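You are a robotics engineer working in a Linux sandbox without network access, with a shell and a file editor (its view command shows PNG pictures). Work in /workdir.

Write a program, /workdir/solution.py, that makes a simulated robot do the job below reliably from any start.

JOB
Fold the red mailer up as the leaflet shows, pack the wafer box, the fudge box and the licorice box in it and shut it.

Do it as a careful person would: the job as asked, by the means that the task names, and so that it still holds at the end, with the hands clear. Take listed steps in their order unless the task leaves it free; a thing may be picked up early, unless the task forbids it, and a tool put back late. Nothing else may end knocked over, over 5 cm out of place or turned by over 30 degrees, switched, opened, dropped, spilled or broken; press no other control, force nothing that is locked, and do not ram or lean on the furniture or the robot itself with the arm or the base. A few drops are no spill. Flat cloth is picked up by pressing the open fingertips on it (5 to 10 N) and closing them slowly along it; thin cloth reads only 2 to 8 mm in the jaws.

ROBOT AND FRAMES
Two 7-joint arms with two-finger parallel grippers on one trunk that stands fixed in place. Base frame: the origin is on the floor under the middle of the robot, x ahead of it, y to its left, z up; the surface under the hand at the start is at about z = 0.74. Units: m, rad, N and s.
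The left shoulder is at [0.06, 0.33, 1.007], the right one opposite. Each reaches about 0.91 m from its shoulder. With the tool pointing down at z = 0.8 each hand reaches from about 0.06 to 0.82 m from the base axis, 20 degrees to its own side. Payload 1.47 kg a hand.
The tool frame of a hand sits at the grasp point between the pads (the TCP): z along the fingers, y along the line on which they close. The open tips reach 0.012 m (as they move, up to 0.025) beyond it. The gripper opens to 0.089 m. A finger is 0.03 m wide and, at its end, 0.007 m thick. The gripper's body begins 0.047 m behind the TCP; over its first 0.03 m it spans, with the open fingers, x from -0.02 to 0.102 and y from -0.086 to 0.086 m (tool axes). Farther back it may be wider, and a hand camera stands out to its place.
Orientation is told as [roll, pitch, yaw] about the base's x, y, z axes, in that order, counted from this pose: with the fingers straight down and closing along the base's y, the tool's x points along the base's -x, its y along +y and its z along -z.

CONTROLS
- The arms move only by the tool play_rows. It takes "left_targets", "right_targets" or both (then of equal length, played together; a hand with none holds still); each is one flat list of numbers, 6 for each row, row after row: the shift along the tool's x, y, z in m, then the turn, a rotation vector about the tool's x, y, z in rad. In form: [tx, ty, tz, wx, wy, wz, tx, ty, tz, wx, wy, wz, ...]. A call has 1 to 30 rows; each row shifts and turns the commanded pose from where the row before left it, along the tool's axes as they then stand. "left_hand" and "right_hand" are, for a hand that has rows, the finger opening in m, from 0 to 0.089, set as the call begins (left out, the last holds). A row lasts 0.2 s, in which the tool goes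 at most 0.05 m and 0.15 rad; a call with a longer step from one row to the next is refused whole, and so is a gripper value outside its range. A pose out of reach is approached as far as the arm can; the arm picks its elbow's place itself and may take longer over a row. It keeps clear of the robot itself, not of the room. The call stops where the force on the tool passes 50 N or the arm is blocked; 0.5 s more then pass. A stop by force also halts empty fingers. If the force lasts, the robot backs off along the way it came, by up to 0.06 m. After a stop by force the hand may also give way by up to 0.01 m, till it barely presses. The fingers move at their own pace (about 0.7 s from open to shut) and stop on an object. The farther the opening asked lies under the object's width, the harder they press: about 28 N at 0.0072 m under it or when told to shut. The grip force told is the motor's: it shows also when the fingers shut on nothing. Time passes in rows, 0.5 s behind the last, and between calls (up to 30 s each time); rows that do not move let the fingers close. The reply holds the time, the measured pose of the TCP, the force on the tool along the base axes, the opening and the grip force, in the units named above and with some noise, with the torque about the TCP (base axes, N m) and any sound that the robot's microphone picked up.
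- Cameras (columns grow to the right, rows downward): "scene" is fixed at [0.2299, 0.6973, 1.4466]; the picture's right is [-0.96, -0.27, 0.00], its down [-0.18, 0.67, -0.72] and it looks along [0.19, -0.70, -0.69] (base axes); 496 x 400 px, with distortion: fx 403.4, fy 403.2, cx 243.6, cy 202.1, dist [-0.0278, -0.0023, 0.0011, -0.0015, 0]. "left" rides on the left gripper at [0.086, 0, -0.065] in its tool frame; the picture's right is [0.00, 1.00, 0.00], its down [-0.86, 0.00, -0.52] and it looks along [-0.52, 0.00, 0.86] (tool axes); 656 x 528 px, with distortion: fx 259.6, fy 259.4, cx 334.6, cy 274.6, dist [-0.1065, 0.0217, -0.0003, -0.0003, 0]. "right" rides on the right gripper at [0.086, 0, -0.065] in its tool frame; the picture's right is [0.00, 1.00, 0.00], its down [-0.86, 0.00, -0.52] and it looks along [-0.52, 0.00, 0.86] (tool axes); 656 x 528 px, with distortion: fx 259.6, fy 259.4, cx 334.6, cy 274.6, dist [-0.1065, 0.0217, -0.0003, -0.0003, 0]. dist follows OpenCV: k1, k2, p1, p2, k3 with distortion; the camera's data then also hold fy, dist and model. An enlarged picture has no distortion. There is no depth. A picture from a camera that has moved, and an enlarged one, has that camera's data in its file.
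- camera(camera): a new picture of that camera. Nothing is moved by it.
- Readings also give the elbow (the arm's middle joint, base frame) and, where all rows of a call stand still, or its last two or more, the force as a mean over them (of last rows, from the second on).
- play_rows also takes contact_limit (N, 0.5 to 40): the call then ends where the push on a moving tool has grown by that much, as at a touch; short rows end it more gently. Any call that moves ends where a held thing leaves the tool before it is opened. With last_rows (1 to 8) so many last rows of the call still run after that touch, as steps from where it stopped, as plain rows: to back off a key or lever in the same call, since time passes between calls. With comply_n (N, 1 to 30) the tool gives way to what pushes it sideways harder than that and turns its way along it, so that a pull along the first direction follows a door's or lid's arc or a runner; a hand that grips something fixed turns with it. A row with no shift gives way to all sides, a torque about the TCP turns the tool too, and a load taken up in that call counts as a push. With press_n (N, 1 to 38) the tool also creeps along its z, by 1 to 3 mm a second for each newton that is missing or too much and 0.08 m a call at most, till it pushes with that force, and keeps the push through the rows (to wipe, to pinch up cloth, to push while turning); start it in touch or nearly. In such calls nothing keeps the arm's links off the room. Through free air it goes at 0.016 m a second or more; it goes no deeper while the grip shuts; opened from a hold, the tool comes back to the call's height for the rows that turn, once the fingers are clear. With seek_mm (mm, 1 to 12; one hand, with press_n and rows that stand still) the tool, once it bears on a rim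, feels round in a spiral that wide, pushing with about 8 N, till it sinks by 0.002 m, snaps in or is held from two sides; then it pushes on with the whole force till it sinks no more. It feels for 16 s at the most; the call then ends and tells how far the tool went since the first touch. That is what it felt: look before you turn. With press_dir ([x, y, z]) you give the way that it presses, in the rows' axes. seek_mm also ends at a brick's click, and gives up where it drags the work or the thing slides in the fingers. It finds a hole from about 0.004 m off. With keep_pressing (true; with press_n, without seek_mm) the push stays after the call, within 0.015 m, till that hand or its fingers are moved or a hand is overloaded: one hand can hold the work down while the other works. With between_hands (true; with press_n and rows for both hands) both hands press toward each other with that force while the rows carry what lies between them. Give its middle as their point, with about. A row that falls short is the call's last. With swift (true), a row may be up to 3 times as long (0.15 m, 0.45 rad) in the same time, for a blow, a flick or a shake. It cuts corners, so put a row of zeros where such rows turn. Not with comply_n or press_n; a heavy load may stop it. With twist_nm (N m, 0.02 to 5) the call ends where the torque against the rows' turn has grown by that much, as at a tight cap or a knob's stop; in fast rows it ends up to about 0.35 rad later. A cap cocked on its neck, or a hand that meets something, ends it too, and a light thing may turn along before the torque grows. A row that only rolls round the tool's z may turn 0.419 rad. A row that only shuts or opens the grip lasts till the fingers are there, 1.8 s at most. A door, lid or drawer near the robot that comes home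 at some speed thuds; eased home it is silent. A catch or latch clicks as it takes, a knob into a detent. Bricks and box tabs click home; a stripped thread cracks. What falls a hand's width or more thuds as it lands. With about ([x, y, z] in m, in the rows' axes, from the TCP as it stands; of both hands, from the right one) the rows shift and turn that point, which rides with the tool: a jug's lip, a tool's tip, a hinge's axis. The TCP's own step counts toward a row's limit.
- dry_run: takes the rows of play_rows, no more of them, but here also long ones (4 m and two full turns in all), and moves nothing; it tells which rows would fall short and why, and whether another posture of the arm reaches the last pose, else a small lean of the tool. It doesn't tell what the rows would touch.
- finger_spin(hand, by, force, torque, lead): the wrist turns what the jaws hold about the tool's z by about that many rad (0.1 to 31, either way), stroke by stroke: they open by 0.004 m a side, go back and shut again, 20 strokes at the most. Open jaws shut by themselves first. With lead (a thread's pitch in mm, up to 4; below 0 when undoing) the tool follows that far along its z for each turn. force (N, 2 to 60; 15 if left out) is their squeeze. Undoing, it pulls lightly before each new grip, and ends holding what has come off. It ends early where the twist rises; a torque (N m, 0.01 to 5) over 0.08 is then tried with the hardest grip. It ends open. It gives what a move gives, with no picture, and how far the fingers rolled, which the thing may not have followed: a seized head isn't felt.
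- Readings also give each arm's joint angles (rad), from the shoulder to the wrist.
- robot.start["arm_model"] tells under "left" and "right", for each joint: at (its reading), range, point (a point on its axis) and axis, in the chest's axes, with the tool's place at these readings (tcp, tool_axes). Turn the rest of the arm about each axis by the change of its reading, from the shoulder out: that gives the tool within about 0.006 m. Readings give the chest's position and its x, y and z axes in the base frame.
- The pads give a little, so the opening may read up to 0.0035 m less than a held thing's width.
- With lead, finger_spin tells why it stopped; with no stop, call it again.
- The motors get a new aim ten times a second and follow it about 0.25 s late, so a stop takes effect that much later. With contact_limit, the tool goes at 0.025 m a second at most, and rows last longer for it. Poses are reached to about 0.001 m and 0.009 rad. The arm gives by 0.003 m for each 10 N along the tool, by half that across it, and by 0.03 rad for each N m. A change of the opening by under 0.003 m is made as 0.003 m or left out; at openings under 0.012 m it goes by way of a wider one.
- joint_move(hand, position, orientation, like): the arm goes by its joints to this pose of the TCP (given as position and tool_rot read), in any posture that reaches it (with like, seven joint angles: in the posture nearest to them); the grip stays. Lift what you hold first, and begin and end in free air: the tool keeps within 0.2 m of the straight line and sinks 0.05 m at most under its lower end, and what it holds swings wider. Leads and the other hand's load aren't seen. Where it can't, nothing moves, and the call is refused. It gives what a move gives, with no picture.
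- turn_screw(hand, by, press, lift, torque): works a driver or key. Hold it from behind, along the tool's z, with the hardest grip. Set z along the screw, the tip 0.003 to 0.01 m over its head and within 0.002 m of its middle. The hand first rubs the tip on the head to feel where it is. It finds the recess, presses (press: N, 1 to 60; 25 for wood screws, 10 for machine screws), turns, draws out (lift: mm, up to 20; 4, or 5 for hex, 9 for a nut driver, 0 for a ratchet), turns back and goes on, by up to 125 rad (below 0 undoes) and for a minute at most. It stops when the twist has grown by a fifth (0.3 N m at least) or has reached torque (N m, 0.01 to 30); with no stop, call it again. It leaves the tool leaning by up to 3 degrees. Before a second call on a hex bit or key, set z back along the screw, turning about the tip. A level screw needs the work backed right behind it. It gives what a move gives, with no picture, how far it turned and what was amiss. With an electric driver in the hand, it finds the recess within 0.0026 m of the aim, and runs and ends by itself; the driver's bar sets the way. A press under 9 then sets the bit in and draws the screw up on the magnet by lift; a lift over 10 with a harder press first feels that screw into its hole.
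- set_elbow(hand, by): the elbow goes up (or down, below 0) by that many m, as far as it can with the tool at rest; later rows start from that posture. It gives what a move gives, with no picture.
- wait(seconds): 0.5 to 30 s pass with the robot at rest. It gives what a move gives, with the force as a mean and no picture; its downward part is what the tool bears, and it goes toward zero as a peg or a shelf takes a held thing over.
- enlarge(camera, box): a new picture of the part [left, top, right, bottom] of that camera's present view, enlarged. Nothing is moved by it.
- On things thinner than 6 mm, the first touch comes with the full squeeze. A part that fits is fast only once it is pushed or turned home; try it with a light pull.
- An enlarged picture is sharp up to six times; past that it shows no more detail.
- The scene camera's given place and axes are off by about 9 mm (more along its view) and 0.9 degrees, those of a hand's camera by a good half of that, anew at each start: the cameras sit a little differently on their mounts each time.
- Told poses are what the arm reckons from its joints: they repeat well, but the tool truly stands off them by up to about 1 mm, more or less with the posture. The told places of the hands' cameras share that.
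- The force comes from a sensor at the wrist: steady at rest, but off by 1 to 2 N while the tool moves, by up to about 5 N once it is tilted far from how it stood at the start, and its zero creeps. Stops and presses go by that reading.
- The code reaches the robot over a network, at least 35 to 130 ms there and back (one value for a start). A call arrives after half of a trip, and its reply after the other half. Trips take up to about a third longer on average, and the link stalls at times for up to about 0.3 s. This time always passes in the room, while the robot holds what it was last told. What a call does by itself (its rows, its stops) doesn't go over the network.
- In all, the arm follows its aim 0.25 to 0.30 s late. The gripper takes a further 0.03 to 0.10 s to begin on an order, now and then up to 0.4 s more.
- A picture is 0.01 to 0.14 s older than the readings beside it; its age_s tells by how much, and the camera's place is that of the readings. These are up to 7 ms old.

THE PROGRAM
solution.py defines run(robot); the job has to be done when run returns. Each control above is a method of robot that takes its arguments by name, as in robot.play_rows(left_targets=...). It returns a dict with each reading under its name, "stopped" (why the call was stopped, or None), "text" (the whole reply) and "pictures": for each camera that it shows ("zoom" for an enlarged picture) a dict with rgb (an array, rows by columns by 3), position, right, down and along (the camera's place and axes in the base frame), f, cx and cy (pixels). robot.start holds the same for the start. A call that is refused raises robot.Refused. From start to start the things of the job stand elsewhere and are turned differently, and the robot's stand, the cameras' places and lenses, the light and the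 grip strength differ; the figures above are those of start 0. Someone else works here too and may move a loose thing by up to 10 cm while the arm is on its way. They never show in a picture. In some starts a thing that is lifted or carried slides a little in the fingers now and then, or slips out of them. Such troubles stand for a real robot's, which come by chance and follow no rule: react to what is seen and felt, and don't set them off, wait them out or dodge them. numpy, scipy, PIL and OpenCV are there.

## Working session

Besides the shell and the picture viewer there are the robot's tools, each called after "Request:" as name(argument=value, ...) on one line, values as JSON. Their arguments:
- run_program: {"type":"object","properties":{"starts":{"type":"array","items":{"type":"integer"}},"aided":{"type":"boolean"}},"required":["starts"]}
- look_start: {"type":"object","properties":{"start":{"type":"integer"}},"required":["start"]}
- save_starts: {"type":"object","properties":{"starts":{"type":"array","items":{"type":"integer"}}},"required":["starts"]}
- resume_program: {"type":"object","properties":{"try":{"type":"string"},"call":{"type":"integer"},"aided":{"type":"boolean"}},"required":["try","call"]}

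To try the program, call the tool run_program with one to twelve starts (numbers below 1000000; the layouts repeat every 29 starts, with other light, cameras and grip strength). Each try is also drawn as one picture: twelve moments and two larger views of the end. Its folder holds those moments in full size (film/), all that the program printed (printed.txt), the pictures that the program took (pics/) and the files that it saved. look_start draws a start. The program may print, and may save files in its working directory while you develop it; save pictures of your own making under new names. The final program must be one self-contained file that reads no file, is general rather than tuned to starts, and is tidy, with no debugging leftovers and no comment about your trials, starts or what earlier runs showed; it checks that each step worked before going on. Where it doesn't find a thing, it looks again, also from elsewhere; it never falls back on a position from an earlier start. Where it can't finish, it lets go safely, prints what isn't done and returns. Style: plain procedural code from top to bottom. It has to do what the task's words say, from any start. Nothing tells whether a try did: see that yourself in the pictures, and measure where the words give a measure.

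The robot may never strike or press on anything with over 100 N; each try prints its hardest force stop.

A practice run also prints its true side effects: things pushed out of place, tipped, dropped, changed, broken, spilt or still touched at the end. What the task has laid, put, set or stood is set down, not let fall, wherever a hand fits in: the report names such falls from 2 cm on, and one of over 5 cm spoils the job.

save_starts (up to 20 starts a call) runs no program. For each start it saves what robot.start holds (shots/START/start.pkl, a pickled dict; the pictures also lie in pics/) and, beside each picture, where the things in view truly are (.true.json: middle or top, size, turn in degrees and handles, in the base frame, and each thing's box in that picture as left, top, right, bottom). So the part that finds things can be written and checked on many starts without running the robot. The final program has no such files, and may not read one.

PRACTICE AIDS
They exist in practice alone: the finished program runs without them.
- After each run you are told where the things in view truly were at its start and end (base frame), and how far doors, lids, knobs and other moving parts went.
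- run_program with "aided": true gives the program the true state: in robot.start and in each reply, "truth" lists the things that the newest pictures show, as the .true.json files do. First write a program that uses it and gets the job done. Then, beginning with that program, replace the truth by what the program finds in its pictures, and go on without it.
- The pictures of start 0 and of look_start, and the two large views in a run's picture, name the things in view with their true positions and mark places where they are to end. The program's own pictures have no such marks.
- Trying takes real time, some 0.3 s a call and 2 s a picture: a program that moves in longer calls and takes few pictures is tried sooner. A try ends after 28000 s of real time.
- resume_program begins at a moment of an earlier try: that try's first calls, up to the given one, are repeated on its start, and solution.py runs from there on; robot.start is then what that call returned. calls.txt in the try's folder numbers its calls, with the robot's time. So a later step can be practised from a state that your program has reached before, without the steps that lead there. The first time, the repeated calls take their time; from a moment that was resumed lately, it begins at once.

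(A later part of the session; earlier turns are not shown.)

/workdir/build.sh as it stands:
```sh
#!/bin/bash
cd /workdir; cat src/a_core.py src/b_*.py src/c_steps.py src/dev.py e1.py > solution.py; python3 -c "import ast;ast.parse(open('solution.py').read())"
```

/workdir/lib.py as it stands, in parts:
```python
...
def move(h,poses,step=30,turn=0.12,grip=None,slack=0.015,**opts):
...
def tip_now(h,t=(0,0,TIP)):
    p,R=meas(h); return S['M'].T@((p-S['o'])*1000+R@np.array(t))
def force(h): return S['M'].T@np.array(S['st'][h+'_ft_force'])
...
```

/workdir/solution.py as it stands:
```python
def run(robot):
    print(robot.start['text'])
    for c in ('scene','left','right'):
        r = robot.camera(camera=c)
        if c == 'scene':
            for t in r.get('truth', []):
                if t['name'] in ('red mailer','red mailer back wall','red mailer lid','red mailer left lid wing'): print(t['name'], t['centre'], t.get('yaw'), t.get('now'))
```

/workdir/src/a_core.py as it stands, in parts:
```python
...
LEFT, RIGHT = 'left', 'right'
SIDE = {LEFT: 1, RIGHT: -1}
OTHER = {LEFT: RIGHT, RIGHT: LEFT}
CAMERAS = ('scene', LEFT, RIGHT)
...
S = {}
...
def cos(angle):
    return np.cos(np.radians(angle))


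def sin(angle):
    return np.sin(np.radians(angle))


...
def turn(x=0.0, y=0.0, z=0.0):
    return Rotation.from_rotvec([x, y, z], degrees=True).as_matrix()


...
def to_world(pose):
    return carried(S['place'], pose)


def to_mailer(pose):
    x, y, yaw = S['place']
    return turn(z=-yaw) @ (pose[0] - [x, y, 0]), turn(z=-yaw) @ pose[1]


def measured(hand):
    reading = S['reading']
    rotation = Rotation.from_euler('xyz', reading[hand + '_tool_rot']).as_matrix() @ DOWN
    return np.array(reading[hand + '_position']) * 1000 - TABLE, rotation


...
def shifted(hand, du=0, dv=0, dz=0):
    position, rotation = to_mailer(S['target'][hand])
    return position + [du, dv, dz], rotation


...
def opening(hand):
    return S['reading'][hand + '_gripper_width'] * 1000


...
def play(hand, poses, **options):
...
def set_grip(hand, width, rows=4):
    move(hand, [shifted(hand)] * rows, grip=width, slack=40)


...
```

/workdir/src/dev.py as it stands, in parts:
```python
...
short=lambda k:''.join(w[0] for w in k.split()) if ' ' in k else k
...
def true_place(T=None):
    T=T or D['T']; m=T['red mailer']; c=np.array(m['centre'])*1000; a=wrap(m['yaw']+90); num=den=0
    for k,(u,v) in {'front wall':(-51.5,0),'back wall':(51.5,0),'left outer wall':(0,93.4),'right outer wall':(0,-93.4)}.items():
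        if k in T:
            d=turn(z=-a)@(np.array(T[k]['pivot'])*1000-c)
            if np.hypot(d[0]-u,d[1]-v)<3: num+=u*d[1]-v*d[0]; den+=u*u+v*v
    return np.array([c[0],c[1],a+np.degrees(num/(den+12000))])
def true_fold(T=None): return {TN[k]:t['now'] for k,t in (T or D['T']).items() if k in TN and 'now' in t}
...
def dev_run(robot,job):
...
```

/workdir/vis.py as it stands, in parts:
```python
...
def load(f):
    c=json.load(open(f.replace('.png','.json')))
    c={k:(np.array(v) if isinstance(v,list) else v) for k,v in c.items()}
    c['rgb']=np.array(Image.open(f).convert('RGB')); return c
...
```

View /workdir/tmp/a.png

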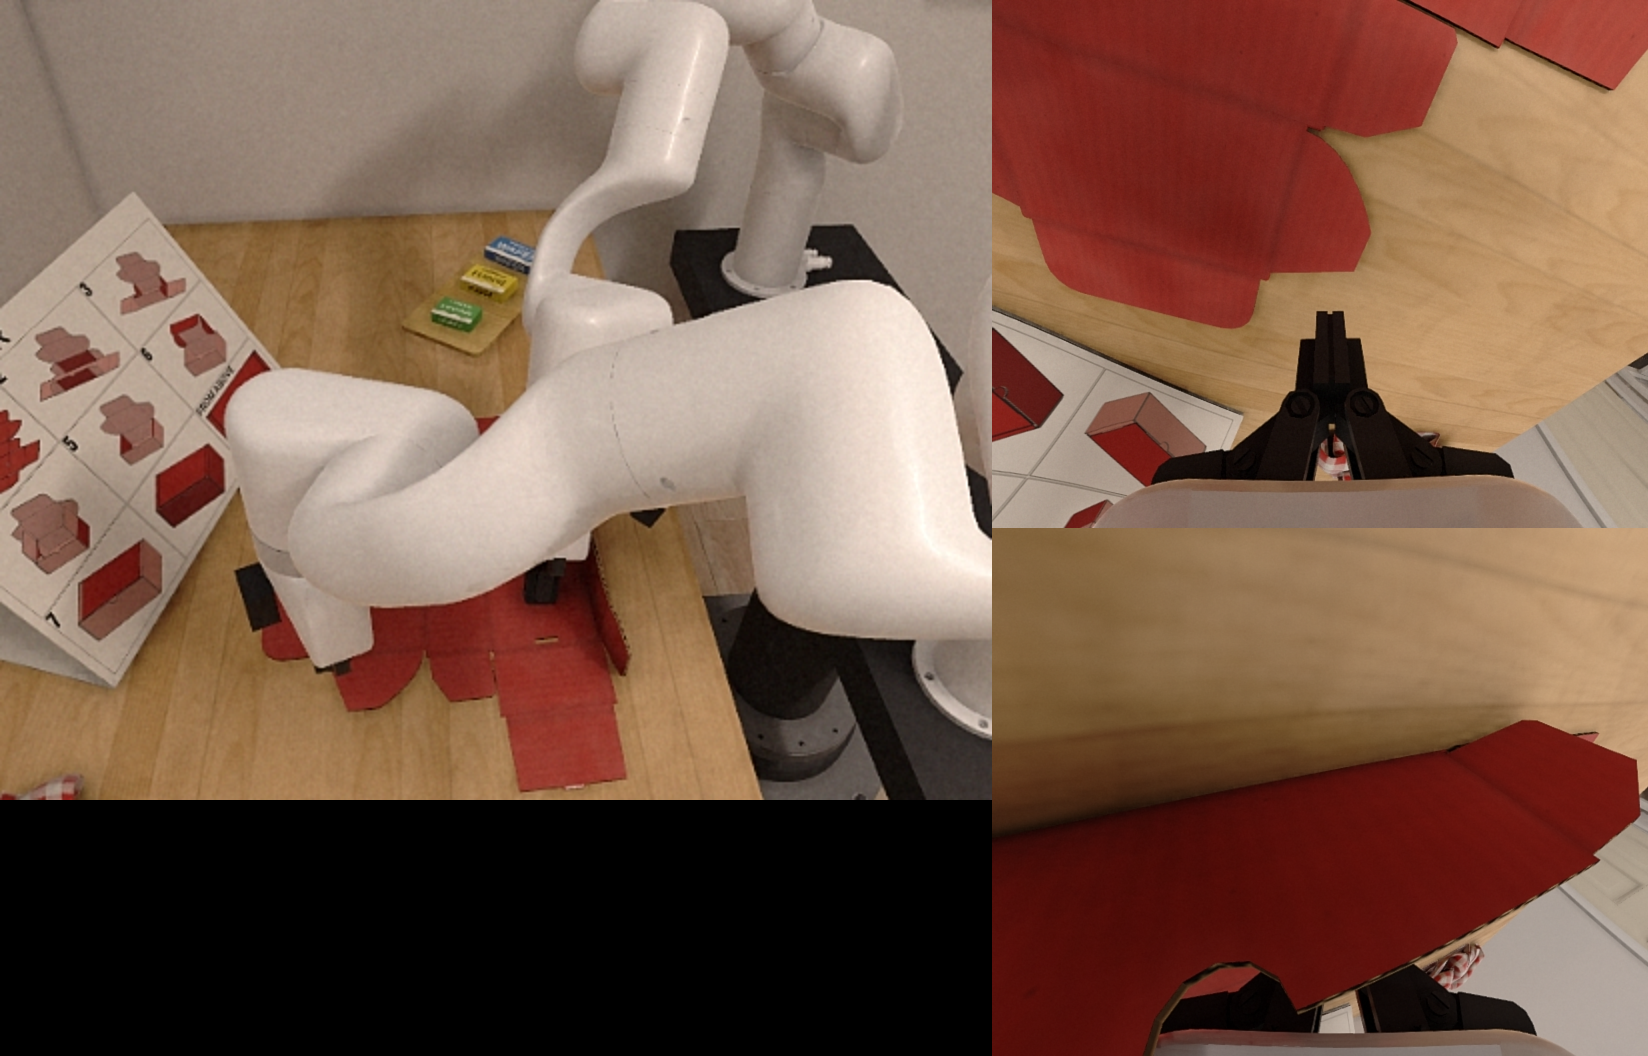

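```bash
cd /workdir && cp e1.py tmp/e1_rolls.py && cat > e1.py <<'EOF'
def job():
    S['robot'].camera(camera='scene'); S['robot'].camera(camera='left')
    S['place']=true_place(); S['fold'].update(true_fold())
    def show():
        r=S['reading']; print('L',measured(LEFT)[0],force(LEFT).round(0),'R',measured(RIGHT)[0],force(RIGHT).round(0),r['right_wrist_torque'],'back %.0f lid %.0f'%(true_fold()['back'],true_fold()['lid']),true_place(),'q',np.round(r['right_joint angles'],2).tolist(),r['right_gripper_force'])
    show()
    p,R=to_mailer(measured(LEFT)); outward=turn(z=19)[:,0]
    arc=[to_world((p+[-144*(1-cos(a)),0,144*sin(a)],R)) for a in 34*np.linspace(0,1,16)**1.3]
    rows=arc[:1]*13+arc
    for part in (rows[:25],rows[25:26],rows[26:27],rows[27:28],rows[28:]):
        try: play(LEFT,part,press_n=9,press_dir=[float(x) for x in R.T@-outward])
        finally: show()
        S['target'][LEFT]=part[-1]
    for c in CAMERAS: S['robot'].camera(camera=c)
def run(robot):
    dev_run(robot,job)
EOF
./build.sh
```

```text
(no output)
```

Request:
resume_program(try="108_start1472", call=115, aided=true)

```text
start 1472: the program ran to its end; ended at 218 s after 10 calls; force stops 0; side effects: treat box is still touched; picture: runs/110_start1472/film.png
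truly, at the start (base frame, m): red mailer middle [0.447, 0.102, 0.741], turned -69.0 degrees; wafer box middle [0.428, -0.378, 0.758], turned 140.0 degrees; red mailer inside top [0.451, 0.104, 0.743], turned -69.0 degrees; fudge box middle [0.477, -0.309, 0.759], turned 145.0 degrees; licorice box middle [0.526, -0.239, 0.758], turned 150.0 degrees; treat board middle [0.477, -0.309, 0.744], turned 145.0 degrees; red mailer front wall middle [0.37, 0.073, 0.741], turned to 0.0 degrees (shut 90.0, open 0.0); red mailer back wall middle [0.524, 0.132, 0.741], turned to -0.0 degrees (shut 90.0, open 0.0); red mailer right outer wall middle [0.492, -0.014, 0.741], turned to -0.0 degrees (shut 90.0, open 0.0); red mailer right front ear middle [0.411, -0.032, 0.741], turned to -0.0 degrees (shut 90.0, open 0.0); red mailer right back ear middle [0.563, 0.027, 0.741], turned to 0.0 degrees (shut 90.0, open 0.0); red mailer right wall top middle [0.504, -0.047, 0.741], turned to -0.0 degrees (shut 90.0, open 0.0); red mailer left outer wall middle [0.402, 0.219, 0.741], turned to -0.0 degrees (shut 90.0, open 0.0); red mailer right inner wall middle [0.517, -0.078, 0.741], turned to -0.0 degrees (shut 90.0, open 0.0); red mailer left front ear middle [0.33, 0.178, 0.741], turned to -0.0 degrees (shut 90.0, open 0.0); red mailer left back ear middle [0.482, 0.237, 0.741], turned to 0.0 degrees (shut 90.0, open 0.0)
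truly, at the end (base frame, m): red mailer middle [0.465, 0.175, 0.741], turned -87.0 degrees; wafer box middle [0.428, -0.378, 0.758], turned 140.0 degrees; red mailer inside top [0.469, 0.175, 0.743], turned -87.0 degrees; fudge box middle [0.477, -0.309, 0.759], turned 145.0 degrees; licorice box middle [0.526, -0.239, 0.758], turned 150.0 degrees; red mailer front wall middle [0.413, 0.172, 0.773], turned to 87.8 degrees (shut 90.0, open 0.0); red mailer left outer wall middle [0.459, 0.3, 0.742], turned to 0.0 degrees (shut 90.0, open 0.0); red mailer left front ear middle [0.402, 0.284, 0.771], turned to -14.0 degrees (shut 90.0, open 0.0); red mailer back wall middle [0.548, 0.179, 0.742], turned to 0.4 degrees (shut 90.0, open 0.0); red mailer left lid wing middle [0.624, 0.287, 0.742], turned to 1.0 degrees (shut 90.0, open 0.0); red mailer left back ear middle [0.541, 0.291, 0.742], turned to 0.0 degrees (shut 90.0, open 0.0); red mailer left wall top middle [0.458, 0.334, 0.742], turned to -0.1 degrees (shut 90.0, open 0.0); red mailer lid middle [0.63, 0.183, 0.742], turned to -0.7 degrees (shut 90.0, open 0.0); red mailer left inner wall middle [0.456, 0.368, 0.742], turned to 0.0 degrees (shut 90.0, open 0.0); red mailer tuck flap middle [0.707, 0.186, 0.742], turned to 0.3 degrees (shut 90.0, open 0.0); red mailer right back ear middle [0.552, 0.066, 0.742], turned to 0.0 degrees (shut 90.0, open 0.0)
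truly, parts that move: red mailer front wall turns from 90 (shut) to 0 (open) degrees: 0 at the start, 0 to 147.3 on the way, 87.8 at the end; red mailer back wall turns from 90 (shut) to 0 (open) degrees: -0 at the start, -0 to 0.4 on the way, 0.4 at the end; red mailer right outer wall turns from 90 (shut) to 0 (open) degrees: -0 at the start, -0 to -0 on the way, 0 at the end; red mailer right front ear turns from 90 (shut) to 0 (open) degrees: -0 at the start, -28.9 to -0 on the way, -14 at the end; red mailer right back ear turns from 90 (shut) to 0 (open) degrees: 0 at the start, 0 to 0 on the way, 0 at the end; red mailer right wall top turns from 90 (shut) to 0 (open) degrees: -0 at the start, -0 to -0 on the way, 0 at the end; red mailer left outer wall turns from 90 (shut) to 0 (open) degrees: -0 at the start, -0 to -0 on the way, 0 at the end; red mailer right inner wall turns from 90 (shut) to 0 (open) degrees: -0 at the start, -0 to -0 on the way, -0 at the end
L [668.3 304.6  24.6] [-2.  1.  4.] R [458.7 211.   26.6] [-4. -6. 25.] [0.01, 0.47, 0.12] back 0 lid -0 [465.  175.    2.8] q [0.65, 0.77, 0.29, 1.72, -0.14, 0.31, -2.24] 22.6
L [654.1 302.6  76.8] [ 1.  0. -0.] R [458.7 211.   26.6] [-4. -6. 26.] [0.0, 0.48, 0.14] back 0 lid -1 [465.  175.    2.8] q [0.65, 0.77, 0.29, 1.72, -0.14, 0.31, -2.24] 22.4
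L [648.  302.5  84.3] [ 0.  0. -0.] R [458.7 211.   26.6] [-4. -6. 25.] [0.04, 0.47, 0.13] back 0 lid -1 [465.  175.    2.8] q [0.65, 0.77, 0.29, 1.72, -0.14, 0.31, -2.24] 22.2
L [642.  300.4  90.2] [ 0.  0. -0.] R [458.7 211.1  26.6] [-4. -6. 25.] [0.04, 0.44, 0.12] back 0 lid -1 [465.  175.    2.8] q [0.65, 0.77, 0.29, 1.72, -0.14, 0.31, -2.24] 22.8
L [634.5 299.5  96.8] [ 0.  0. -0.] R [458.7 211.1  26.6] [-4. -5. 25.] [0.01, 0.44, 0.12] back 0 lid -1 [465.  175.    2.8] q [0.65, 0.77, 0.29, 1.72, -0.14, 0.31, -2.24] 22.1
L [627.1 298.  102.5] [ 0.  0. -0.] R [458.7 211.1  26.6] [-4. -5. 25.] [0.05, 0.46, 0.13] back 0 lid -1 [465.  175.    2.8] q [0.65, 0.77, 0.29, 1.72, -0.14, 0.31, -2.24] 22.3
```

```bash
cd /workdir && cat > tmp/findroll.py <<'EOF'
import sys,glob
for d in sys.argv[1:]:
    L=[l.split() for l in open(d+'/calls.txt')]
    t=[float(l[1]) for l in L]; n=[l[3] for l in L]
    runs=[];i=1
    while i<len(L):
        j=i
        while j<len(L) and n[j]=='play_rows' and t[j]-t[j-1]<1.25: j+=1
        if j-i>=6: runs.append((i+1,j))
        i=j+1
    print(d,runs)
EOF
python tmp/findroll.py runs/105_* runs/106_* runs/107_*; grep -n "def roll_side" -A48 src/c_steps.py | grep -n note
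```

```text
runs/105_start1170 [(421, 428), (430, 435), (470, 480), (727, 732)]
runs/105_start1201 [(462, 474), (513, 520), (793, 798)]
runs/105_start1231 [(435, 443), (482, 487), (489, 498), (733, 738)]
runs/105_start1261 [(424, 429), (706, 711)]
runs/105_start1291 [(443, 453), (490, 498), (757, 762)]
runs/106_start1321 [(409, 419), (460, 470), (715, 720)]
runs/106_start1352 [(438, 449), (493, 500), (732, 737)]
runs/106_start1382 [(413, 424), (460, 465), (727, 732)]
runs/106_start1412 [(437, 445), (757, 762)]
runs/106_start1442 [(439, 451), (486, 491), (739, 744)]
runs/107_start1352 [(442, 452), (485, 492)]
runs/107_start1382 [(430, 435), (437, 442), (475, 480)]
runs/107_start556 [(451, 463), (500, 508)]
30:243-        note('rolled z%d %s' % (z, clicked), hand)
```

```bash
cd /workdir && python tmp/lg.py 107:1352 436 458; python tmp/lg.py 107:1352 480 503; sed -n 425,510p runs/106_start1352/calls.txt | awk '{printf "%s:%s:%s  ", $1,$2,substr($4,1,4)} END {print ""}'
```

```text
436 play_ r n2  tip[ 17.3 -81.7  34.7] F[-1.  2.  2.] w30 M[489.  182.   -5.7] lo=48 front=85 lfe=96 back=85 lbe=99 li=30 ri=138 ro=90 rfe=90 rt=14 rbe=90 
437 play_ r n2  tip[ 17.  -85.3  33.8] F[2. 5. 1.] w20 ri=131 rt=33 
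438 play_ r n4  tip[ 17.  -89.5  31.4] F[ 0.  4. -0.] w11 ri=123 rt=53 
439 play_ r n1  tip[ 17.  -90.   29.3] F[-1.  1.  8.] w10 rt=56 
440 play_ r n1  tip[ 17.4 -90.4  26.2] F[-0.  2.  5.] w10 ri=120 rt=58 
441 play_ r n1  tip[ 16.8 -90.3  24.1] F[1. 2. 1.] w10 ri=119 rt=61 
442 play_ r n1  tip[ 17.  -90.2  24. ] F[-2.  0.  7.] w10  
443 play_ r n1  tip[ 16.8 -90.6  23.1] F[-3. -1. 10.] w10 ri=114 rt=66 
444 play_ r n1  tip[ 16.9 -90.2  22.2] F[-3. -1. 11.] w10 ri=105 rt=75 
445 play_ r n1  tip[ 16.8 -90.2  21.4] F[-4. -2. 14.] w10 ri=99 rt=81 
446 play_ r n1  tip[ 16.8 -90.2  20.9] F[-5. -3. 18.] w10 front=88 back=88 ri=95 rt=86 
447 play_ r n1  tip[ 17.1 -90.   20.7] F[-6. -4. 20.] w10  
448 play_ r n1  tip[ 17.  -90.2  20.2] F[-6. -4. 23.] w10 ri=92 rt=89 
449 play_ r n1  tip[ 16.8 -90.   19.9] F[-7. -4. 25.] w10 ri=90 rt=90 
450 play_ r n1  tip[ 16.7 -89.8  19.6] F[-7. -4. 28.] w10 ri=88 rt=92 
451 play_ r n1  tip[ 16.7 -89.9  19.4] F[-8. -5. 31.] w10  
452 play_ r n1  tip[ 16.6 -89.9  19.2] F[-10.  -6.  35.] w10 ri=86 rt=95 
453 play_ r n4  tip[ 16.  -90.6  19.6] F[-0. -0. -0.] w24 rt=93 
454 play_ r n10  tip[ -32.1 -162.5  109.4] F[-0. -0. -0.] w24  
455 play_ r n7  tip[ -33.  -162.3  291.7] F[-0.  0.  0.] w24  
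456 joint r n0  tip[ -16.7 -317.4  277. ] F[-0.  0. -0.] w24  
457 play_ r n4  tip[ -16.8 -318.1  276.4] F[-0.  0. -0.] w88  
458 play_ l n10  tip[ -3.   45.8 274.5] F[ 1. -0. -0.] w0  
480 play_ l n2  tip[16.1 80.8 35.8] F[-2.  2.  3.] w28 M[489.  182.   -5.8] lo=90 front=89 lfe=90 back=88 lbe=90 lt=12 li=140 ri=86 ro=90 rfe=91 rt=93 rbe=91 
481 play_ l n2  tip[16.2 85.1 32.9] F[ 0. -1.  3.] w20 lt=32 li=132 
482 play_ l n4  tip[16.4 89.3 30.8] F[2. 0. 1.] w12 lt=52 li=124 
483 play_ l n1  tip[16.6 89.8 28. ] F[-0.  2.  9.] w11 lt=55 li=122 
484 play_ l n1  tip[16.3 89.7 25.2] F[-2.  3.  8.] w11 lt=57 li=121 
485 play_ l n1  tip[16.2 89.9 24.6] F[-3.  3. 13.] w10  
486 play_ l n1  tip[16.1 90.1 23.6] F[-1.  2. 14.] w10 lt=63 li=116 
487 play_ l n1  tip[16.  90.1 22.4] F[-3.  3. 15.] w10 lt=77 li=102 
488 play_ l n1  tip[16.  90.2 21.7] F[-2.  2. 20.] w10 lt=81 li=98 
489 play_ l n1  tip[15.7 90.6 21.2] F[0. 0. 3.] w10 lt=87 li=93 
490 play_ l n1  tip[16.3 89.8 20.7] F[-6.  5. 25.] w10 lt=89 li=91 
491 play_ l n1  tip[16.3 89.8 20.4] F[-7.  5. 30.] w10 lt=92 li=88 
492 play_ l n1  tip[16.4 89.7 20.3] F[-9.  5. 35.] w11 lt=94 li=86 
493 play_ l n4  tip[15.1 90.5 20.8] F[ 0.  0. -0.] w24 lt=92 
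494 play_ l n10  tip[-31.6 162.3 115.9] F[ 0. -0. -1.] w24  
495 play_ l n6  tip[-32.2 161.5 293.3] F[ 0.  0. -0.] w24  
496 joint l n0  tip[-75.5 245.3 276.7] F[ 0. -0. -0.] w24  
497 play_ l n4  tip[-75.  245.1 276.2] F[ 1.  0. -0.] w88  
498 play_ r n4  tip[ -20.3 -102.8   57.9] F[-2. -1. 19.] w52  
499 play_ r n8  tip[ -22.5 -106.6  100.9] F[-0. -0. -0.] w48  
500 play_ r n7  tip[ -20.5 -103.6  286.7] F[-0.  0. -0.] w48  
501 joint r n0  tip[ -15.4 -318.8  276.8] F[-0. -0. -0.] w48  
502 play_ r n4  tip[ -15.3 -318.8  276.8] F[-0. -0. -0.] w88  
503 camer  carry_out:job
425:754.0:play  426:754.9:play  427:756.9:join  428:756.9:came  429:757.0:came  430:759.1:play  431:765.1:play  432:766.0:play  433:767.0:play  434:768.0:play  435:769.3:play  436:770.6:play  437:772.0:play  438:772.7:play  439:773.5:play  440:774.2:play  441:775.0:play  442:775.8:play  443:776.5:play  444:777.2:play  445:778.0:play  446:778.7:play  447:779.5:play  448:780.2:play  449:781.0:play  450:782.9:play  451:786.3:play  452:788.2:play  453:789.8:join  454:791.1:join  455:792.2:join  456:793.4:join  457:794.6:join  458:796.3:play  459:798.9:play  460:803.5:join  461:805.5:play  462:805.5:came  463:805.6:came  464:805.6:came  465:807.2:play  466:810.4:join  467:810.5:came  468:810.5:came  469:810.6:came  470:813.1:play  471:814.1:play  472:816.0:play  473:818.1:play  474:818.9:play  475:821.4:join  476:821.4:came  477:821.5:came  478:824.4:play  479:830.3:play  480:831.3:play  481:832.2:play  482:833.2:play  483:835.0:play  484:835.8:play  485:837.0:play  486:837.8:play  487:839.1:play  488:839.8:play  489:840.6:play  490:841.3:play  491:842.1:play  492:843.4:play  493:844.2:play  494:844.9:play  495:845.7:play  496:846.4:play  497:847.1:play  498:847.9:play  499:848.6:play  500:849.4:play  501:851.8:play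  502:854.5:play  503:856.2:play  504:858.6:join  505:860.4:play  506:861.9:play  507:863.0:play  508:865.7:play  509:868.2:join  510:870.0:play  
```

```bash
cd /workdir && cat > e1.py <<'EOF'
def show(tag=''):
    F=true_fold(); print(tag,*[('%s tip'%h,tip_now(h),force(h).round(0),'w%.1f g%.0f'%(opening(h),S['reading'][h+'_gripper_force'])) for h in SIDE],{short(k):v for k,v in F.items() if k.split()[-1] in('top','inner','outer','front','back')})
def job():
    for c in CAMERAS: S['robot'].camera(camera=c)
    S['place']=true_place(); S['fold'].update(true_fold()); print(S['place'])
    show()
def run(robot):
    dev_run(robot,job)
EOF
./build.sh
```

```text
(no output)
```

Request:
resume_program(try="106_start1352", call=500, aided=true)

```text
start 1352: the program ran to its end; ended at 850 s after 3 calls; force stops 0; side effects: treat box right side is still touched; treat box right roll is still touched; treat box left side is still touched; treat box left roll is still touched; treat box left inner is still touched; picture: runs/111_start1352/film.png
truly, at the start (base frame, m): red mailer middle [0.448, 0.173, 0.741], turned -52.0 degrees; wafer box middle [0.396, -0.206, 0.758], turned 106.0 degrees; red mailer inside top [0.451, 0.175, 0.743], turned -52.0 degrees; fudge box middle [0.475, -0.177, 0.759], turned 111.0 degrees; licorice box middle [0.555, -0.147, 0.758], turned 116.0 degrees; treat board middle [0.475, -0.177, 0.744], turned 111.0 degrees; red mailer left outer wall middle [0.371, 0.272, 0.741], turned to -0.0 degrees (shut 90.0, open 0.0); red mailer front wall middle [0.383, 0.122, 0.741], turned to 0.0 degrees (shut 90.0, open 0.0); red mailer left front ear middle [0.315, 0.212, 0.741], turned to -0.0 degrees (shut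 90.0, open 0.0); red mailer back wall middle [0.514, 0.224, 0.741], turned to -0.0 degrees (shut 90.0, open 0.0); red mailer left back ear middle [0.443, 0.312, 0.741], turned to 0.0 degrees (shut 90.0, open 0.0); red mailer left wall top middle [0.35, 0.299, 0.741], turned to -0.0 degrees (shut 90.0, open 0.0); red mailer left inner wall middle [0.329, 0.326, 0.741], turned to 0.0 degrees (shut 90.0, open 0.0); red mailer right inner wall middle [0.567, 0.02, 0.741], turned to -0.0 degrees (shut 90.0, open 0.0); red mailer right outer wall middle [0.525, 0.074, 0.741], turned to -0.0 degrees (shut 90.0, open 0.0); red mailer lid middle [0.578, 0.274, 0.741], turned to -0.0 degrees (shut 90.0, open 0.0)
truly, at the end (base frame, m): red mailer middle [0.486, 0.185, 0.741], turned -98.0 degrees; wafer box middle [0.396, -0.206, 0.758], turned 106.0 degrees; red mailer inside top [0.49, 0.184, 0.743], turned -98.0 degrees; red mailer left inner wall middle [0.499, 0.271, 0.775], turned to 99.3 degrees (shut 90.0, open 0.0); red mailer left outer wall middle [0.5, 0.277, 0.773], turned to 90.2 degrees (shut 90.0, open 0.0); red mailer left wall top middle [0.499, 0.274, 0.805], turned to 81.0 degrees (shut 90.0, open 0.0); red mailer left back ear middle [0.528, 0.27, 0.772], turned to 89.7 degrees (shut 90.0, open 0.0); red mailer left front ear middle [0.47, 0.278, 0.772], turned to 89.7 degrees (shut 90.0, open 0.0); red mailer right wall top middle [0.474, 0.097, 0.804], turned to 93.7 degrees (shut 90.0, open 0.0); red mailer right front ear middle [0.445, 0.1, 0.772], turned to 91.1 degrees (shut 90.0, open 0.0); red mailer right outer wall middle [0.473, 0.093, 0.773], turned to 90.4 degrees (shut 90.0, open 0.0); red mailer right inner wall middle [0.474, 0.1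, 0.773], turned to 85.6 degrees (shut 90.0, open 0.0); red mailer right back ear middle [0.503, 0.092, 0.772], turned to 91.1 degrees (shut 90.0, open 0.0); red mailer right lid wing middle [0.526, 0.073, 0.854], turned to -1.2 degrees (shut 90.0, open 0.0); red mailer left lid wing middle [0.555, 0.281, 0.854], turned to -1.2 degrees (shut 90.0, open 0.0); red mailer back wall middle [0.538, 0.178, 0.773], turned to 88.9 degrees (shut 90.0, open 0.0)
truly, parts that move: red mailer left outer wall turns from 90 (shut) to 0 (open) degrees: -0 at the start, -0 to 90.6 on the way, 90.2 at the end; red mailer front wall turns from 90 (shut) to 0 (open) degrees: 0 at the start, 0 to 147.6 on the way, 88.6 at the end; red mailer left front ear turns from 90 (shut) to 0 (open) degrees: -0 at the start, -30.5 to 167.6 on the way, 89.7 at the end; red mailer back wall turns from 90 (shut) to 0 (open) degrees: -0 at the start, -0 to 144.9 on the way, 88.9 at the end; red mailer left back ear turns from 90 (shut) to 0 (open) degrees: 0 at the start, -8 to 172 on the way, 89.7 at the end; red mailer left wall top turns from 90 (shut) to 0 (open) degrees: -0 at the start, -0.1 to 81 on the way, 81 at the end; red mailer left inner wall turns from 90 (shut) to 0 (open) degrees: 0 at the start, 0 to 140.4 on the way, 99.3 at the end; red mailer right inner wall turns from 90 (shut) to 0 (open) degrees: -0 at the start, -0.4 to 137.3 on the way, 85.6 at the end
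[486.  185.   -8.2]
 ('left tip', array([16.4, 90.7, 21.4]), array([-7.,  4., 27.]), 'w9.7 g14') ('right tip', array([ -21. , -103.6,   61.8]), array([-3., -3., 24.]), 'w35.2 g4') {'li': 99.3, 'lo': 90.2, 'lt': 81.0, 'rt': 93.7, 'ro': 90.4, 'ri': 85.6, 'back': 88.9}
```

```bash
cd /workdir && cat > e1.py <<'EOF'
def show(h,tag=''):
    F=true_fold(); print(tag,'tip',tip_now(h),force(h).round(0),'w%.1f g%.0f'%(opening(h),S['reading'][h+'_gripper_force']),'T',(turn(z=-S['place'][2])@S['reading'][h+'_wrist_torque']).round(2).tolist(),*['%s=%.0f'%(short(k),v) for k,v in F.items() if k in(h+' top',h+' inner',h+' outer','front')],'CLICK'*('click' in S['reading']['text']))
def job():
    for c in CAMERAS: S['robot'].camera(camera=c)
    S['place']=true_place(); S['fold'].update(true_fold()); print(S['place'])
    h=LEFT
    show(h)
    for k in range(7):
        move(h,[shifted(h,dz=-2)],slack=60); show(h,k)
        if force(h)[2]>38: break
def run(robot):
    dev_run(robot,job)
EOF
./build.sh
```

```text
(no output)
```

Request:
resume_program(try="106_start1352", call=500, aided=true)

```text
start 1352: the program ran to its end; ended at 852 s after 6 calls; force stops 0; side effects: treat box right side is still touched; treat box right roll is still touched; treat box left side is still touched; treat box left roll is still touched; treat box left inner is still touched; picture: runs/112_start1352/film.png
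truly, at the start (base frame, m): red mailer middle [0.448, 0.173, 0.741], turned -52.0 degrees; wafer box middle [0.396, -0.206, 0.758], turned 106.0 degrees; red mailer inside top [0.451, 0.175, 0.743], turned -52.0 degrees; fudge box middle [0.475, -0.177, 0.759], turned 111.0 degrees; licorice box middle [0.555, -0.147, 0.758], turned 116.0 degrees; treat board middle [0.475, -0.177, 0.744], turned 111.0 degrees; red mailer left outer wall middle [0.371, 0.272, 0.741], turned to -0.0 degrees (shut 90.0, open 0.0); red mailer front wall middle [0.383, 0.122, 0.741], turned to 0.0 degrees (shut 90.0, open 0.0); red mailer left front ear middle [0.315, 0.212, 0.741], turned to -0.0 degrees (shut 90.0, open 0.0); red mailer back wall middle [0.514, 0.224, 0.741], turned to -0.0 degrees (shut 90.0, open 0.0); red mailer left back ear middle [0.443, 0.312, 0.741], turned to 0.0 degrees (shut 90.0, open 0.0); red mailer left wall top middle [0.35, 0.299, 0.741], turned to -0.0 degrees (shut 90.0, open 0.0); red mailer left inner wall middle [0.329, 0.326, 0.741], turned to 0.0 degrees (shut 90.0, open 0.0); red mailer right inner wall middle [0.567, 0.02, 0.741], turned to -0.0 degrees (shut 90.0, open 0.0); red mailer right outer wall middle [0.525, 0.074, 0.741], turned to -0.0 degrees (shut 90.0, open 0.0); red mailer lid middle [0.578, 0.274, 0.741], turned to -0.0 degrees (shut 90.0, open 0.0)
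truly, at the end (base frame, m): red mailer middle [0.487, 0.185, 0.741], turned -98.0 degrees; wafer box middle [0.396, -0.206, 0.758], turned 106.0 degrees; red mailer inside top [0.49, 0.184, 0.743], turned -98.0 degrees; red mailer left inner wall middle [0.499, 0.271, 0.774], turned to 89.4 degrees (shut 90.0, open 0.0); red mailer left outer wall middle [0.5, 0.277, 0.773], turned to 90.3 degrees (shut 90.0, open 0.0); red mailer left wall top middle [0.499, 0.273, 0.804], turned to 91.0 degrees (shut 90.0, open 0.0); red mailer left back ear middle [0.528, 0.27, 0.772], turned to 89.8 degrees (shut 90.0, open 0.0); red mailer left front ear middle [0.47, 0.278, 0.772], turned to 89.8 degrees (shut 90.0, open 0.0); red mailer right wall top middle [0.474, 0.097, 0.804], turned to 93.7 degrees (shut 90.0, open 0.0); red mailer right front ear middle [0.445, 0.1, 0.772], turned to 91.1 degrees (shut 90.0, open 0.0); red mailer right outer wall middle [0.473, 0.093, 0.773], turned to 90.4 degrees (shut 90.0, open 0.0); red mailer right inner wall middle [0.474, 0.1, 0.773], turned to 85.6 degrees (shut 90.0, open 0.0); red mailer right back ear middle [0.503, 0.092, 0.772], turned to 91.1 degrees (shut 90.0, open 0.0); red mailer right lid wing middle [0.526, 0.073, 0.854], turned to -1.2 degrees (shut 90.0, open 0.0); red mailer left lid wing middle [0.555, 0.281, 0.854], turned to -1.2 degrees (shut 90.0, open 0.0); red mailer back wall middle [0.538, 0.178, 0.773], turned to 88.9 degrees (shut 90.0, open 0.0)
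truly, parts that move: red mailer left outer wall turns from 90 (shut) to 0 (open) degrees: -0 at the start, -0 to 90.3 on the way, 90.3 at the end; red mailer front wall turns from 90 (shut) to 0 (open) degrees: 0 at the start, 0 to 0 on the way, 0 at the end; red mailer left front ear turns from 90 (shut) to 0 (open) degrees: -0 at the start, -0 to 89.8 on the way, 89.8 at the end; red mailer back wall turns from 90 (shut) to 0 (open) degrees: -0 at the start, -0 to 88.9 on the way, 88.9 at the end; red mailer left back ear turns from 90 (shut) to 0 (open) degrees: 0 at the start, 0 to 89.8 on the way, 89.8 at the end; red mailer left wall top turns from 90 (shut) to 0 (open) degrees: -0 at the start, -0 to 91 on the way, 91 at the end; red mailer left inner wall turns from 90 (shut) to 0 (open) degrees: 0 at the start, 0 to 99.5 on the way, 89.4 at the end; red mailer right inner wall turns from 90 (shut) to 0 (open) degrees: -0 at the start, -0 to 85.6 on the way, 85.6 at the end
[486.  185.   -8.2]
 tip [16.4 90.7 21.4] [-7.  4. 27.] w9.7 g14 T [0.16, 0.54, 0.06] li=99 lo=90 lt=81 
0 tip [16.2 90.3 20.9] [-8.  5. 31.] w9.7 g15 T [0.2, 0.59, 0.1] li=95 lo=90 lt=86 
1 tip [16.2 90.3 20.5] [-9.  5. 37.] w9.7 g15 T [0.23, 0.69, 0.12] li=92 lo=90 lt=89 
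2 tip [16.4 90.3 20.2] [-9.  6. 40.] w9.7 g15 T [0.26, 0.75, 0.15] li=89 lo=90 lt=91
```

```bash
cd /workdir && python - <<'EOF'
import json,glob,pickle
f=sorted(glob.glob('shots/0/pics/*scene*.true.json')+glob.glob('shots/*/pics/*scene*.true.json'))[0]
T=json.load(open(f))
T=T if isinstance(T,list) else T.get('things',T)
for t in T:
    if t['name'] in('red mailer inside','red mailer','wafer box','red mailer left wall top'): print(t)
for d in sorted(glob.glob('runs/107_*')):
    L=pickle.load(open(d+'/log.pkl','rb')); TT={}
    for i,(n,k,r,p,tag) in enumerate(L):
        TT.update({t['name']:t for t in r.get('truth',[])})
        if 'click' in r['text']:
            h='left' if 'left_targets' in k else 'right'
            print(d,i+1,h,TT['red mailer %s wall top'%h]['now'],r[h+'_ft_force'],[l for l in r['text'].split('\n') if 'click' in l])
    print([t for t in TT.values() if t['name']=='red mailer inside'])
EOF
ls *.md notes* 2>/dev/null
```

```text
{'name': 'red mailer', 'centre': [0.318, 0.139, 0.741], 'size': [0.186, 0.103, 0.003], 'yaw': -92.0, 'tilt': 0, 'foot_top_z': [0.74, 0.743], 'box': [239, 220, 307, 297]}
{'name': 'wafer box', 'centre': [0.402, -0.331, 0.758], 'size': [0.095, 0.044, 0.018], 'yaw': 144.0, 'tilt': 0, 'foot_top_z': [0.749, 0.767], 'box': [266, 117, 299, 140]}
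{'name': 'red mailer inside', 'top': [0.322, 0.139, 0.743], 'size': [0.142, 0.076], 'yaw': -92.0}
runs/107_start1352 445 right 80.9 [-4.2, -1.6, 13.7] ['heard: click']
runs/107_start1352 488 left 81.2 [-1.9, 2.7, 19.5] ['heard: click']
[{'name': 'red mailer inside', 'top': [0.493, 0.182, 0.743], 'size': [0.142, 0.076], 'yaw': -96.0}]
runs/107_start1382 434 right 80.6 [-3.4, -2.7, 16.5] ['heard: click']
runs/107_start1382 479 left 82.4 [-0.8, 0.0, 20.4] ['heard: click']
[{'name': 'red mailer inside', 'top': [0.519, 0.19, 0.743], 'size': [0.142, 0.076], 'yaw': -94.0}]
runs/107_start556 457 right 80.3 [-1.8, -2.6, 18.0] ['heard: click']
runs/107_start556 504 left 82.2 [-5.8, 2.7, 18.2] ['heard: click']
[{'name': 'red mailer inside', 'top': [0.501, 0.173, 0.743], 'size': [0.142, 0.076], 'yaw': -93.0}]
```

View /workdir/tmp/leaf.png

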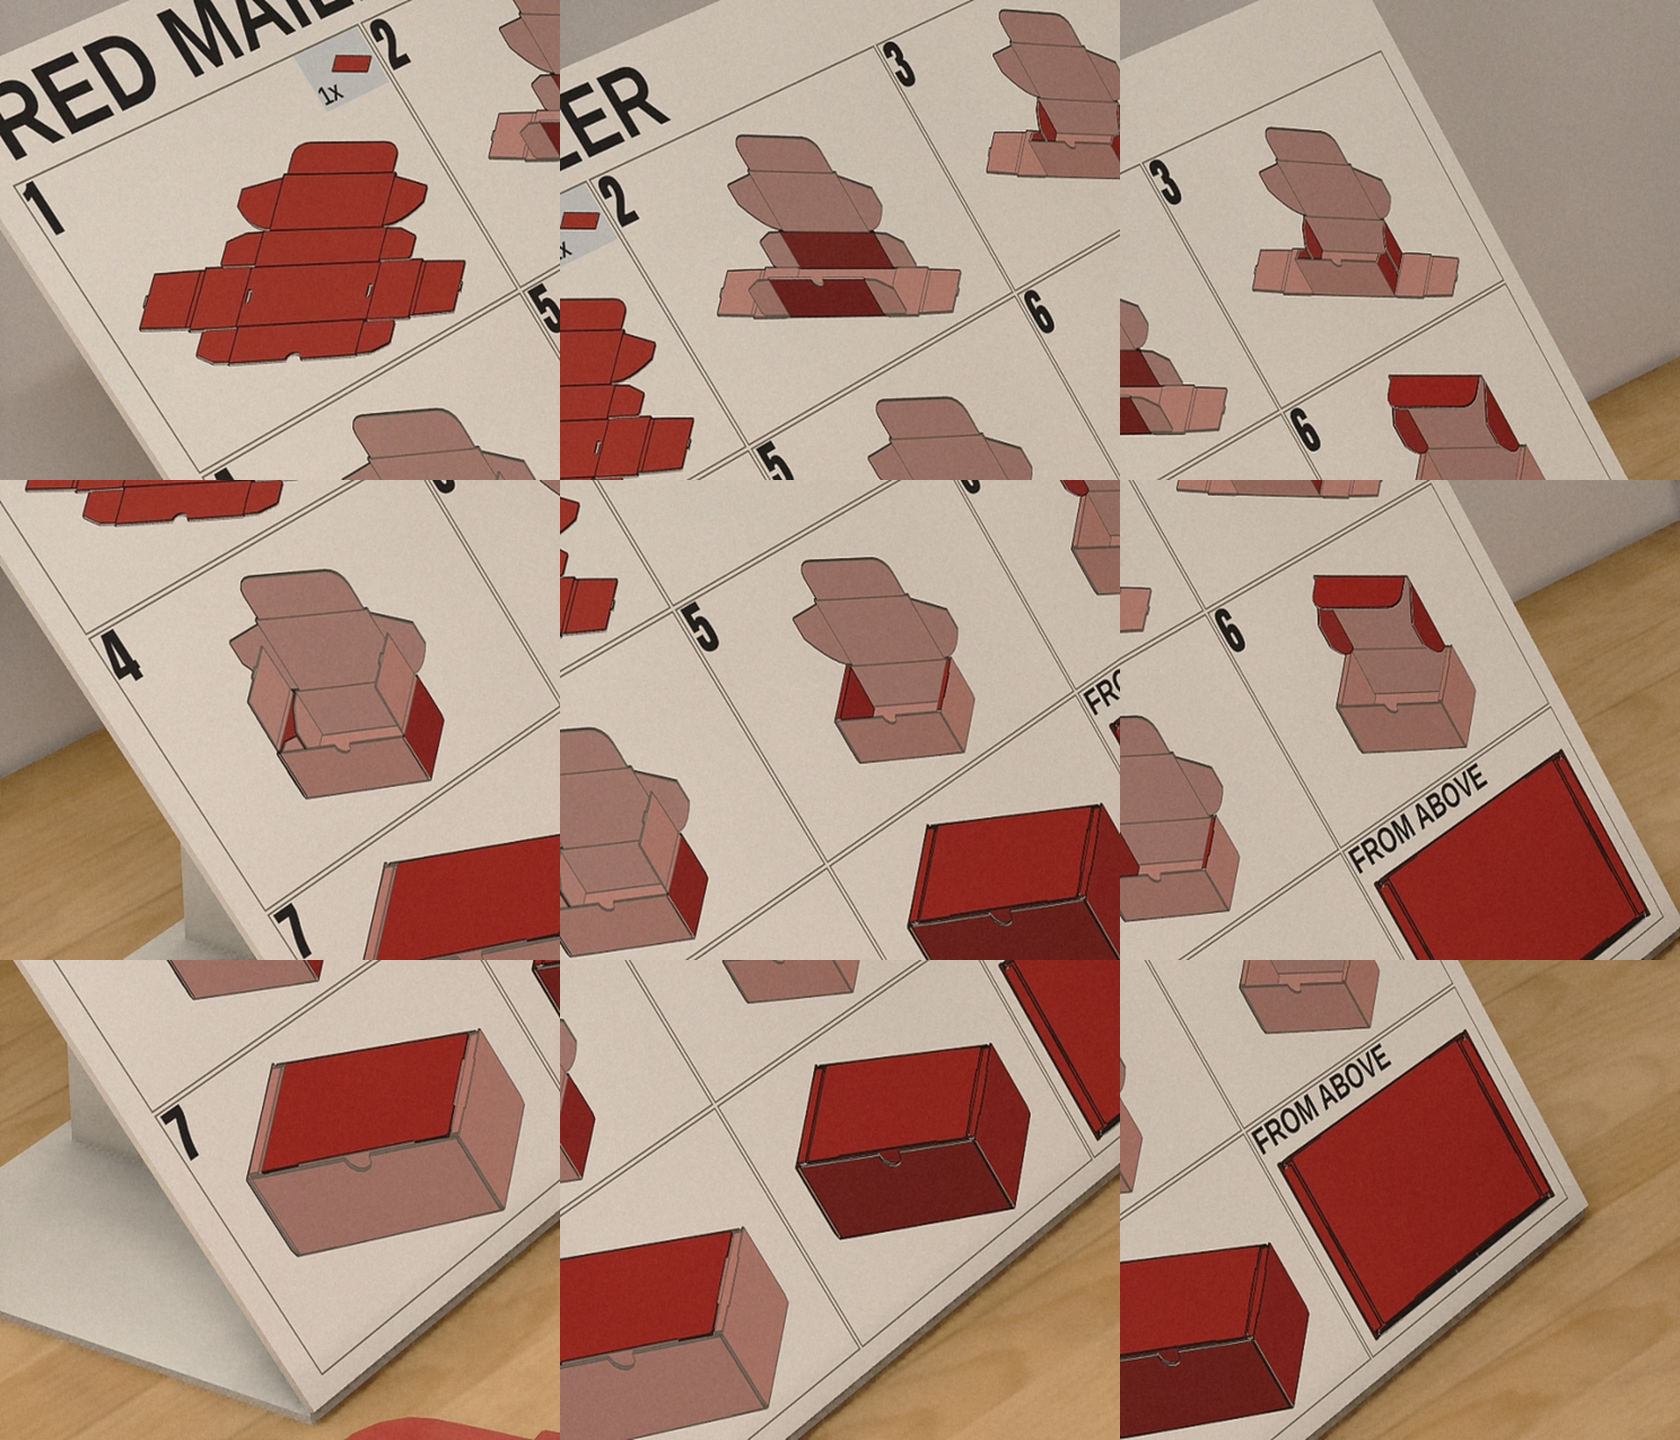

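```bash
cd /workdir && cat > e1.py <<'EOF'
def show(h,tag=''):
    F=true_fold(); print(tag,'tip',tip_now(h),force(h).round(0),'w%.1f g%.0f'%(opening(h),S['reading'][h+'_gripper_force']),'other',force(OTHER[h]).round(0),*['%s=%.0f'%(short(k),v) for k,v in F.items() if k in(h+' top',h+' inner',h+' outer','front')],'CLICK'*('click' in S['reading']['text']))
def job():
    print([l for l in S['reading']['text'].split('\n') if 'force' in l or 'heard' in l or 'stop' in l])
    for c in CAMERAS: S['robot'].camera(camera=c)
    S['place']=true_place(); S['fold'].update(true_fold()); print(S['place'])
    h=LEFT
    show(h)
    for k in range(3):
        R=S['target'][h][1]
        move(h,[shifted(h)]*5,slack=60,press_n=36,press_dir=[float(x) for x in R.T@[0,0,-1]]); show(h,k)
    set_grip(h,24); show(h,'open')
def run(robot):
    dev_run(robot,job)
EOF
./build.sh
```

```text
(no output)
```

Request:
resume_program(try="106_start1352", call=500, aided=true)

```text
start 1352: the program ran to its end; ended at 857 s after 7 calls; force stops 0; side effects: treat box right side is still touched; treat box right roll is still touched; picture: runs/113_start1352/film.png
truly, at the start (base frame, m): red mailer middle [0.448, 0.173, 0.741], turned -52.0 degrees; wafer box middle [0.396, -0.206, 0.758], turned 106.0 degrees; red mailer inside top [0.451, 0.175, 0.743], turned -52.0 degrees; fudge box middle [0.475, -0.177, 0.759], turned 111.0 degrees; licorice box middle [0.555, -0.147, 0.758], turned 116.0 degrees; treat board middle [0.475, -0.177, 0.744], turned 111.0 degrees; red mailer left outer wall middle [0.371, 0.272, 0.741], turned to -0.0 degrees (shut 90.0, open 0.0); red mailer front wall middle [0.383, 0.122, 0.741], turned to 0.0 degrees (shut 90.0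, open 0.0); red mailer left front ear middle [0.315, 0.212, 0.741], turned to -0.0 degrees (shut 90.0, open 0.0); red mailer back wall middle [0.514, 0.224, 0.741], turned to -0.0 degrees (shut 90.0, open 0.0); red mailer left back ear middle [0.443, 0.312, 0.741], turned to 0.0 degrees (shut 90.0, open 0.0); red mailer left wall top middle [0.35, 0.299, 0.741], turned to -0.0 degrees (shut 90.0, open 0.0); red mailer left inner wall middle [0.329, 0.326, 0.741], turned to 0.0 degrees (shut 90.0, open 0.0); red mailer right inner wall middle [0.567, 0.02, 0.741], turned to -0.0 degrees (shut 90.0, open 0.0); red mailer right outer wall middle [0.525, 0.074, 0.741], turned to -0.0 degrees (shut 90.0, open 0.0); red mailer lid middle [0.578, 0.274, 0.741], turned to -0.0 degrees (shut 90.0, open 0.0)
truly, at the end (base frame, m): red mailer middle [0.486, 0.185, 0.741], turned -98.0 degrees; wafer box middle [0.396, -0.206, 0.758], turned 106.0 degrees; red mailer inside top [0.49, 0.184, 0.743], turned -98.0 degrees; red mailer left inner wall middle [0.499, 0.271, 0.774], turned to 88.6 degrees (shut 90.0, open 0.0); red mailer left outer wall middle [0.5, 0.278, 0.773], turned to 89.5 degrees (shut 90.0, open 0.0); red mailer left wall top middle [0.499, 0.274, 0.804], turned to 90.8 degrees (shut 90.0, open 0.0); red mailer left back ear middle [0.528, 0.27, 0.772], turned to 89.4 degrees (shut 90.0, open 0.0); red mailer left front ear middle [0.47, 0.278, 0.772], turned to 89.4 degrees (shut 90.0, open 0.0); red mailer right wall top middle [0.474, 0.097, 0.804], turned to 93.7 degrees (shut 90.0, open 0.0); red mailer right front ear middle [0.445, 0.101, 0.772], turned to 91.1 degrees (shut 90.0, open 0.0); red mailer right outer wall middle [0.474, 0.093, 0.773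], turned to 90.4 degrees (shut 90.0, open 0.0); red mailer right inner wall middle [0.475, 0.1, 0.773], turned to 85.6 degrees (shut 90.0, open 0.0); red mailer right back ear middle [0.503, 0.092, 0.772], turned to 91.1 degrees (shut 90.0, open 0.0); red mailer right lid wing middle [0.526, 0.073, 0.854], turned to -1.2 degrees (shut 90.0, open 0.0); red mailer left lid wing middle [0.555, 0.281, 0.854], turned to -1.1 degrees (shut 90.0, open 0.0); red mailer back wall middle [0.538, 0.178, 0.773], turned to 89.0 degrees (shut 90.0, open 0.0)
truly, parts that move: red mailer left outer wall turns from 90 (shut) to 0 (open) degrees: -0 at the start, -0 to 90.2 on the way, 89.5 at the end; red mailer front wall turns from 90 (shut) to 0 (open) degrees: 0 at the start, 0 to 0 on the way, 0 at the end; red mailer left front ear turns from 90 (shut) to 0 (open) degrees: -0 at the start, -0 to 89.7 on the way, 89.4 at the end; red mailer back wall turns from 90 (shut) to 0 (open) degrees: -0 at the start, -0 to 89 on the way, 89 at the end; red mailer left back ear turns from 90 (shut) to 0 (open) degrees: 0 at the start, 0 to 89.7 on the way, 89.4 at the end; red mailer left wall top turns from 90 (shut) to 0 (open) degrees: -0 at the start, -0 to 91.8 on the way, 90.8 at the end; red mailer left inner wall turns from 90 (shut) to 0 (open) degrees: 0 at the start, 0 to 99.5 on the way, 88.6 at the end; red mailer right inner wall turns from 90 (shut) to 0 (open) degrees: -0 at the start, -0 to 85.6 on the way, 85.6 at the end
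['left_ft_force: [-6.0, 5.0, 27.2]', 'left_gripper_force: 14.5', 'right_ft_force: [-3.8, -2.4, 23.7]', 'right_gripper_force: 3.6']
[486.  185.   -8.2]
 tip [16.4 90.7 21.4] [-7.  4. 27.] w9.7 g14 other [-3. -3. 24.] li=99 lo=90 lt=81 
0 tip [16.3 90.3 20.5] [-6.  4. 34.] w9.7 g15 other [-4. -3. 25.] li=92 lo=90 lt=89 
1 tip [16.3 90.2 20.3] [-8.  5. 38.] w9.7 g15 other [-3. -3. 25.] li=90 lo=90 lt=91 
2 tip [16.4 90.3 20.2] [-6.  4. 37.] w9.7 g15 other [-4. -3. 25.] li=89 lo=90 lt=92 
open tip [15.5 90.3 20.5] [ 1.  0. -0.] w23.6 g0 other [-4. -4. 26.] li=89 lo=90 lt=91
```

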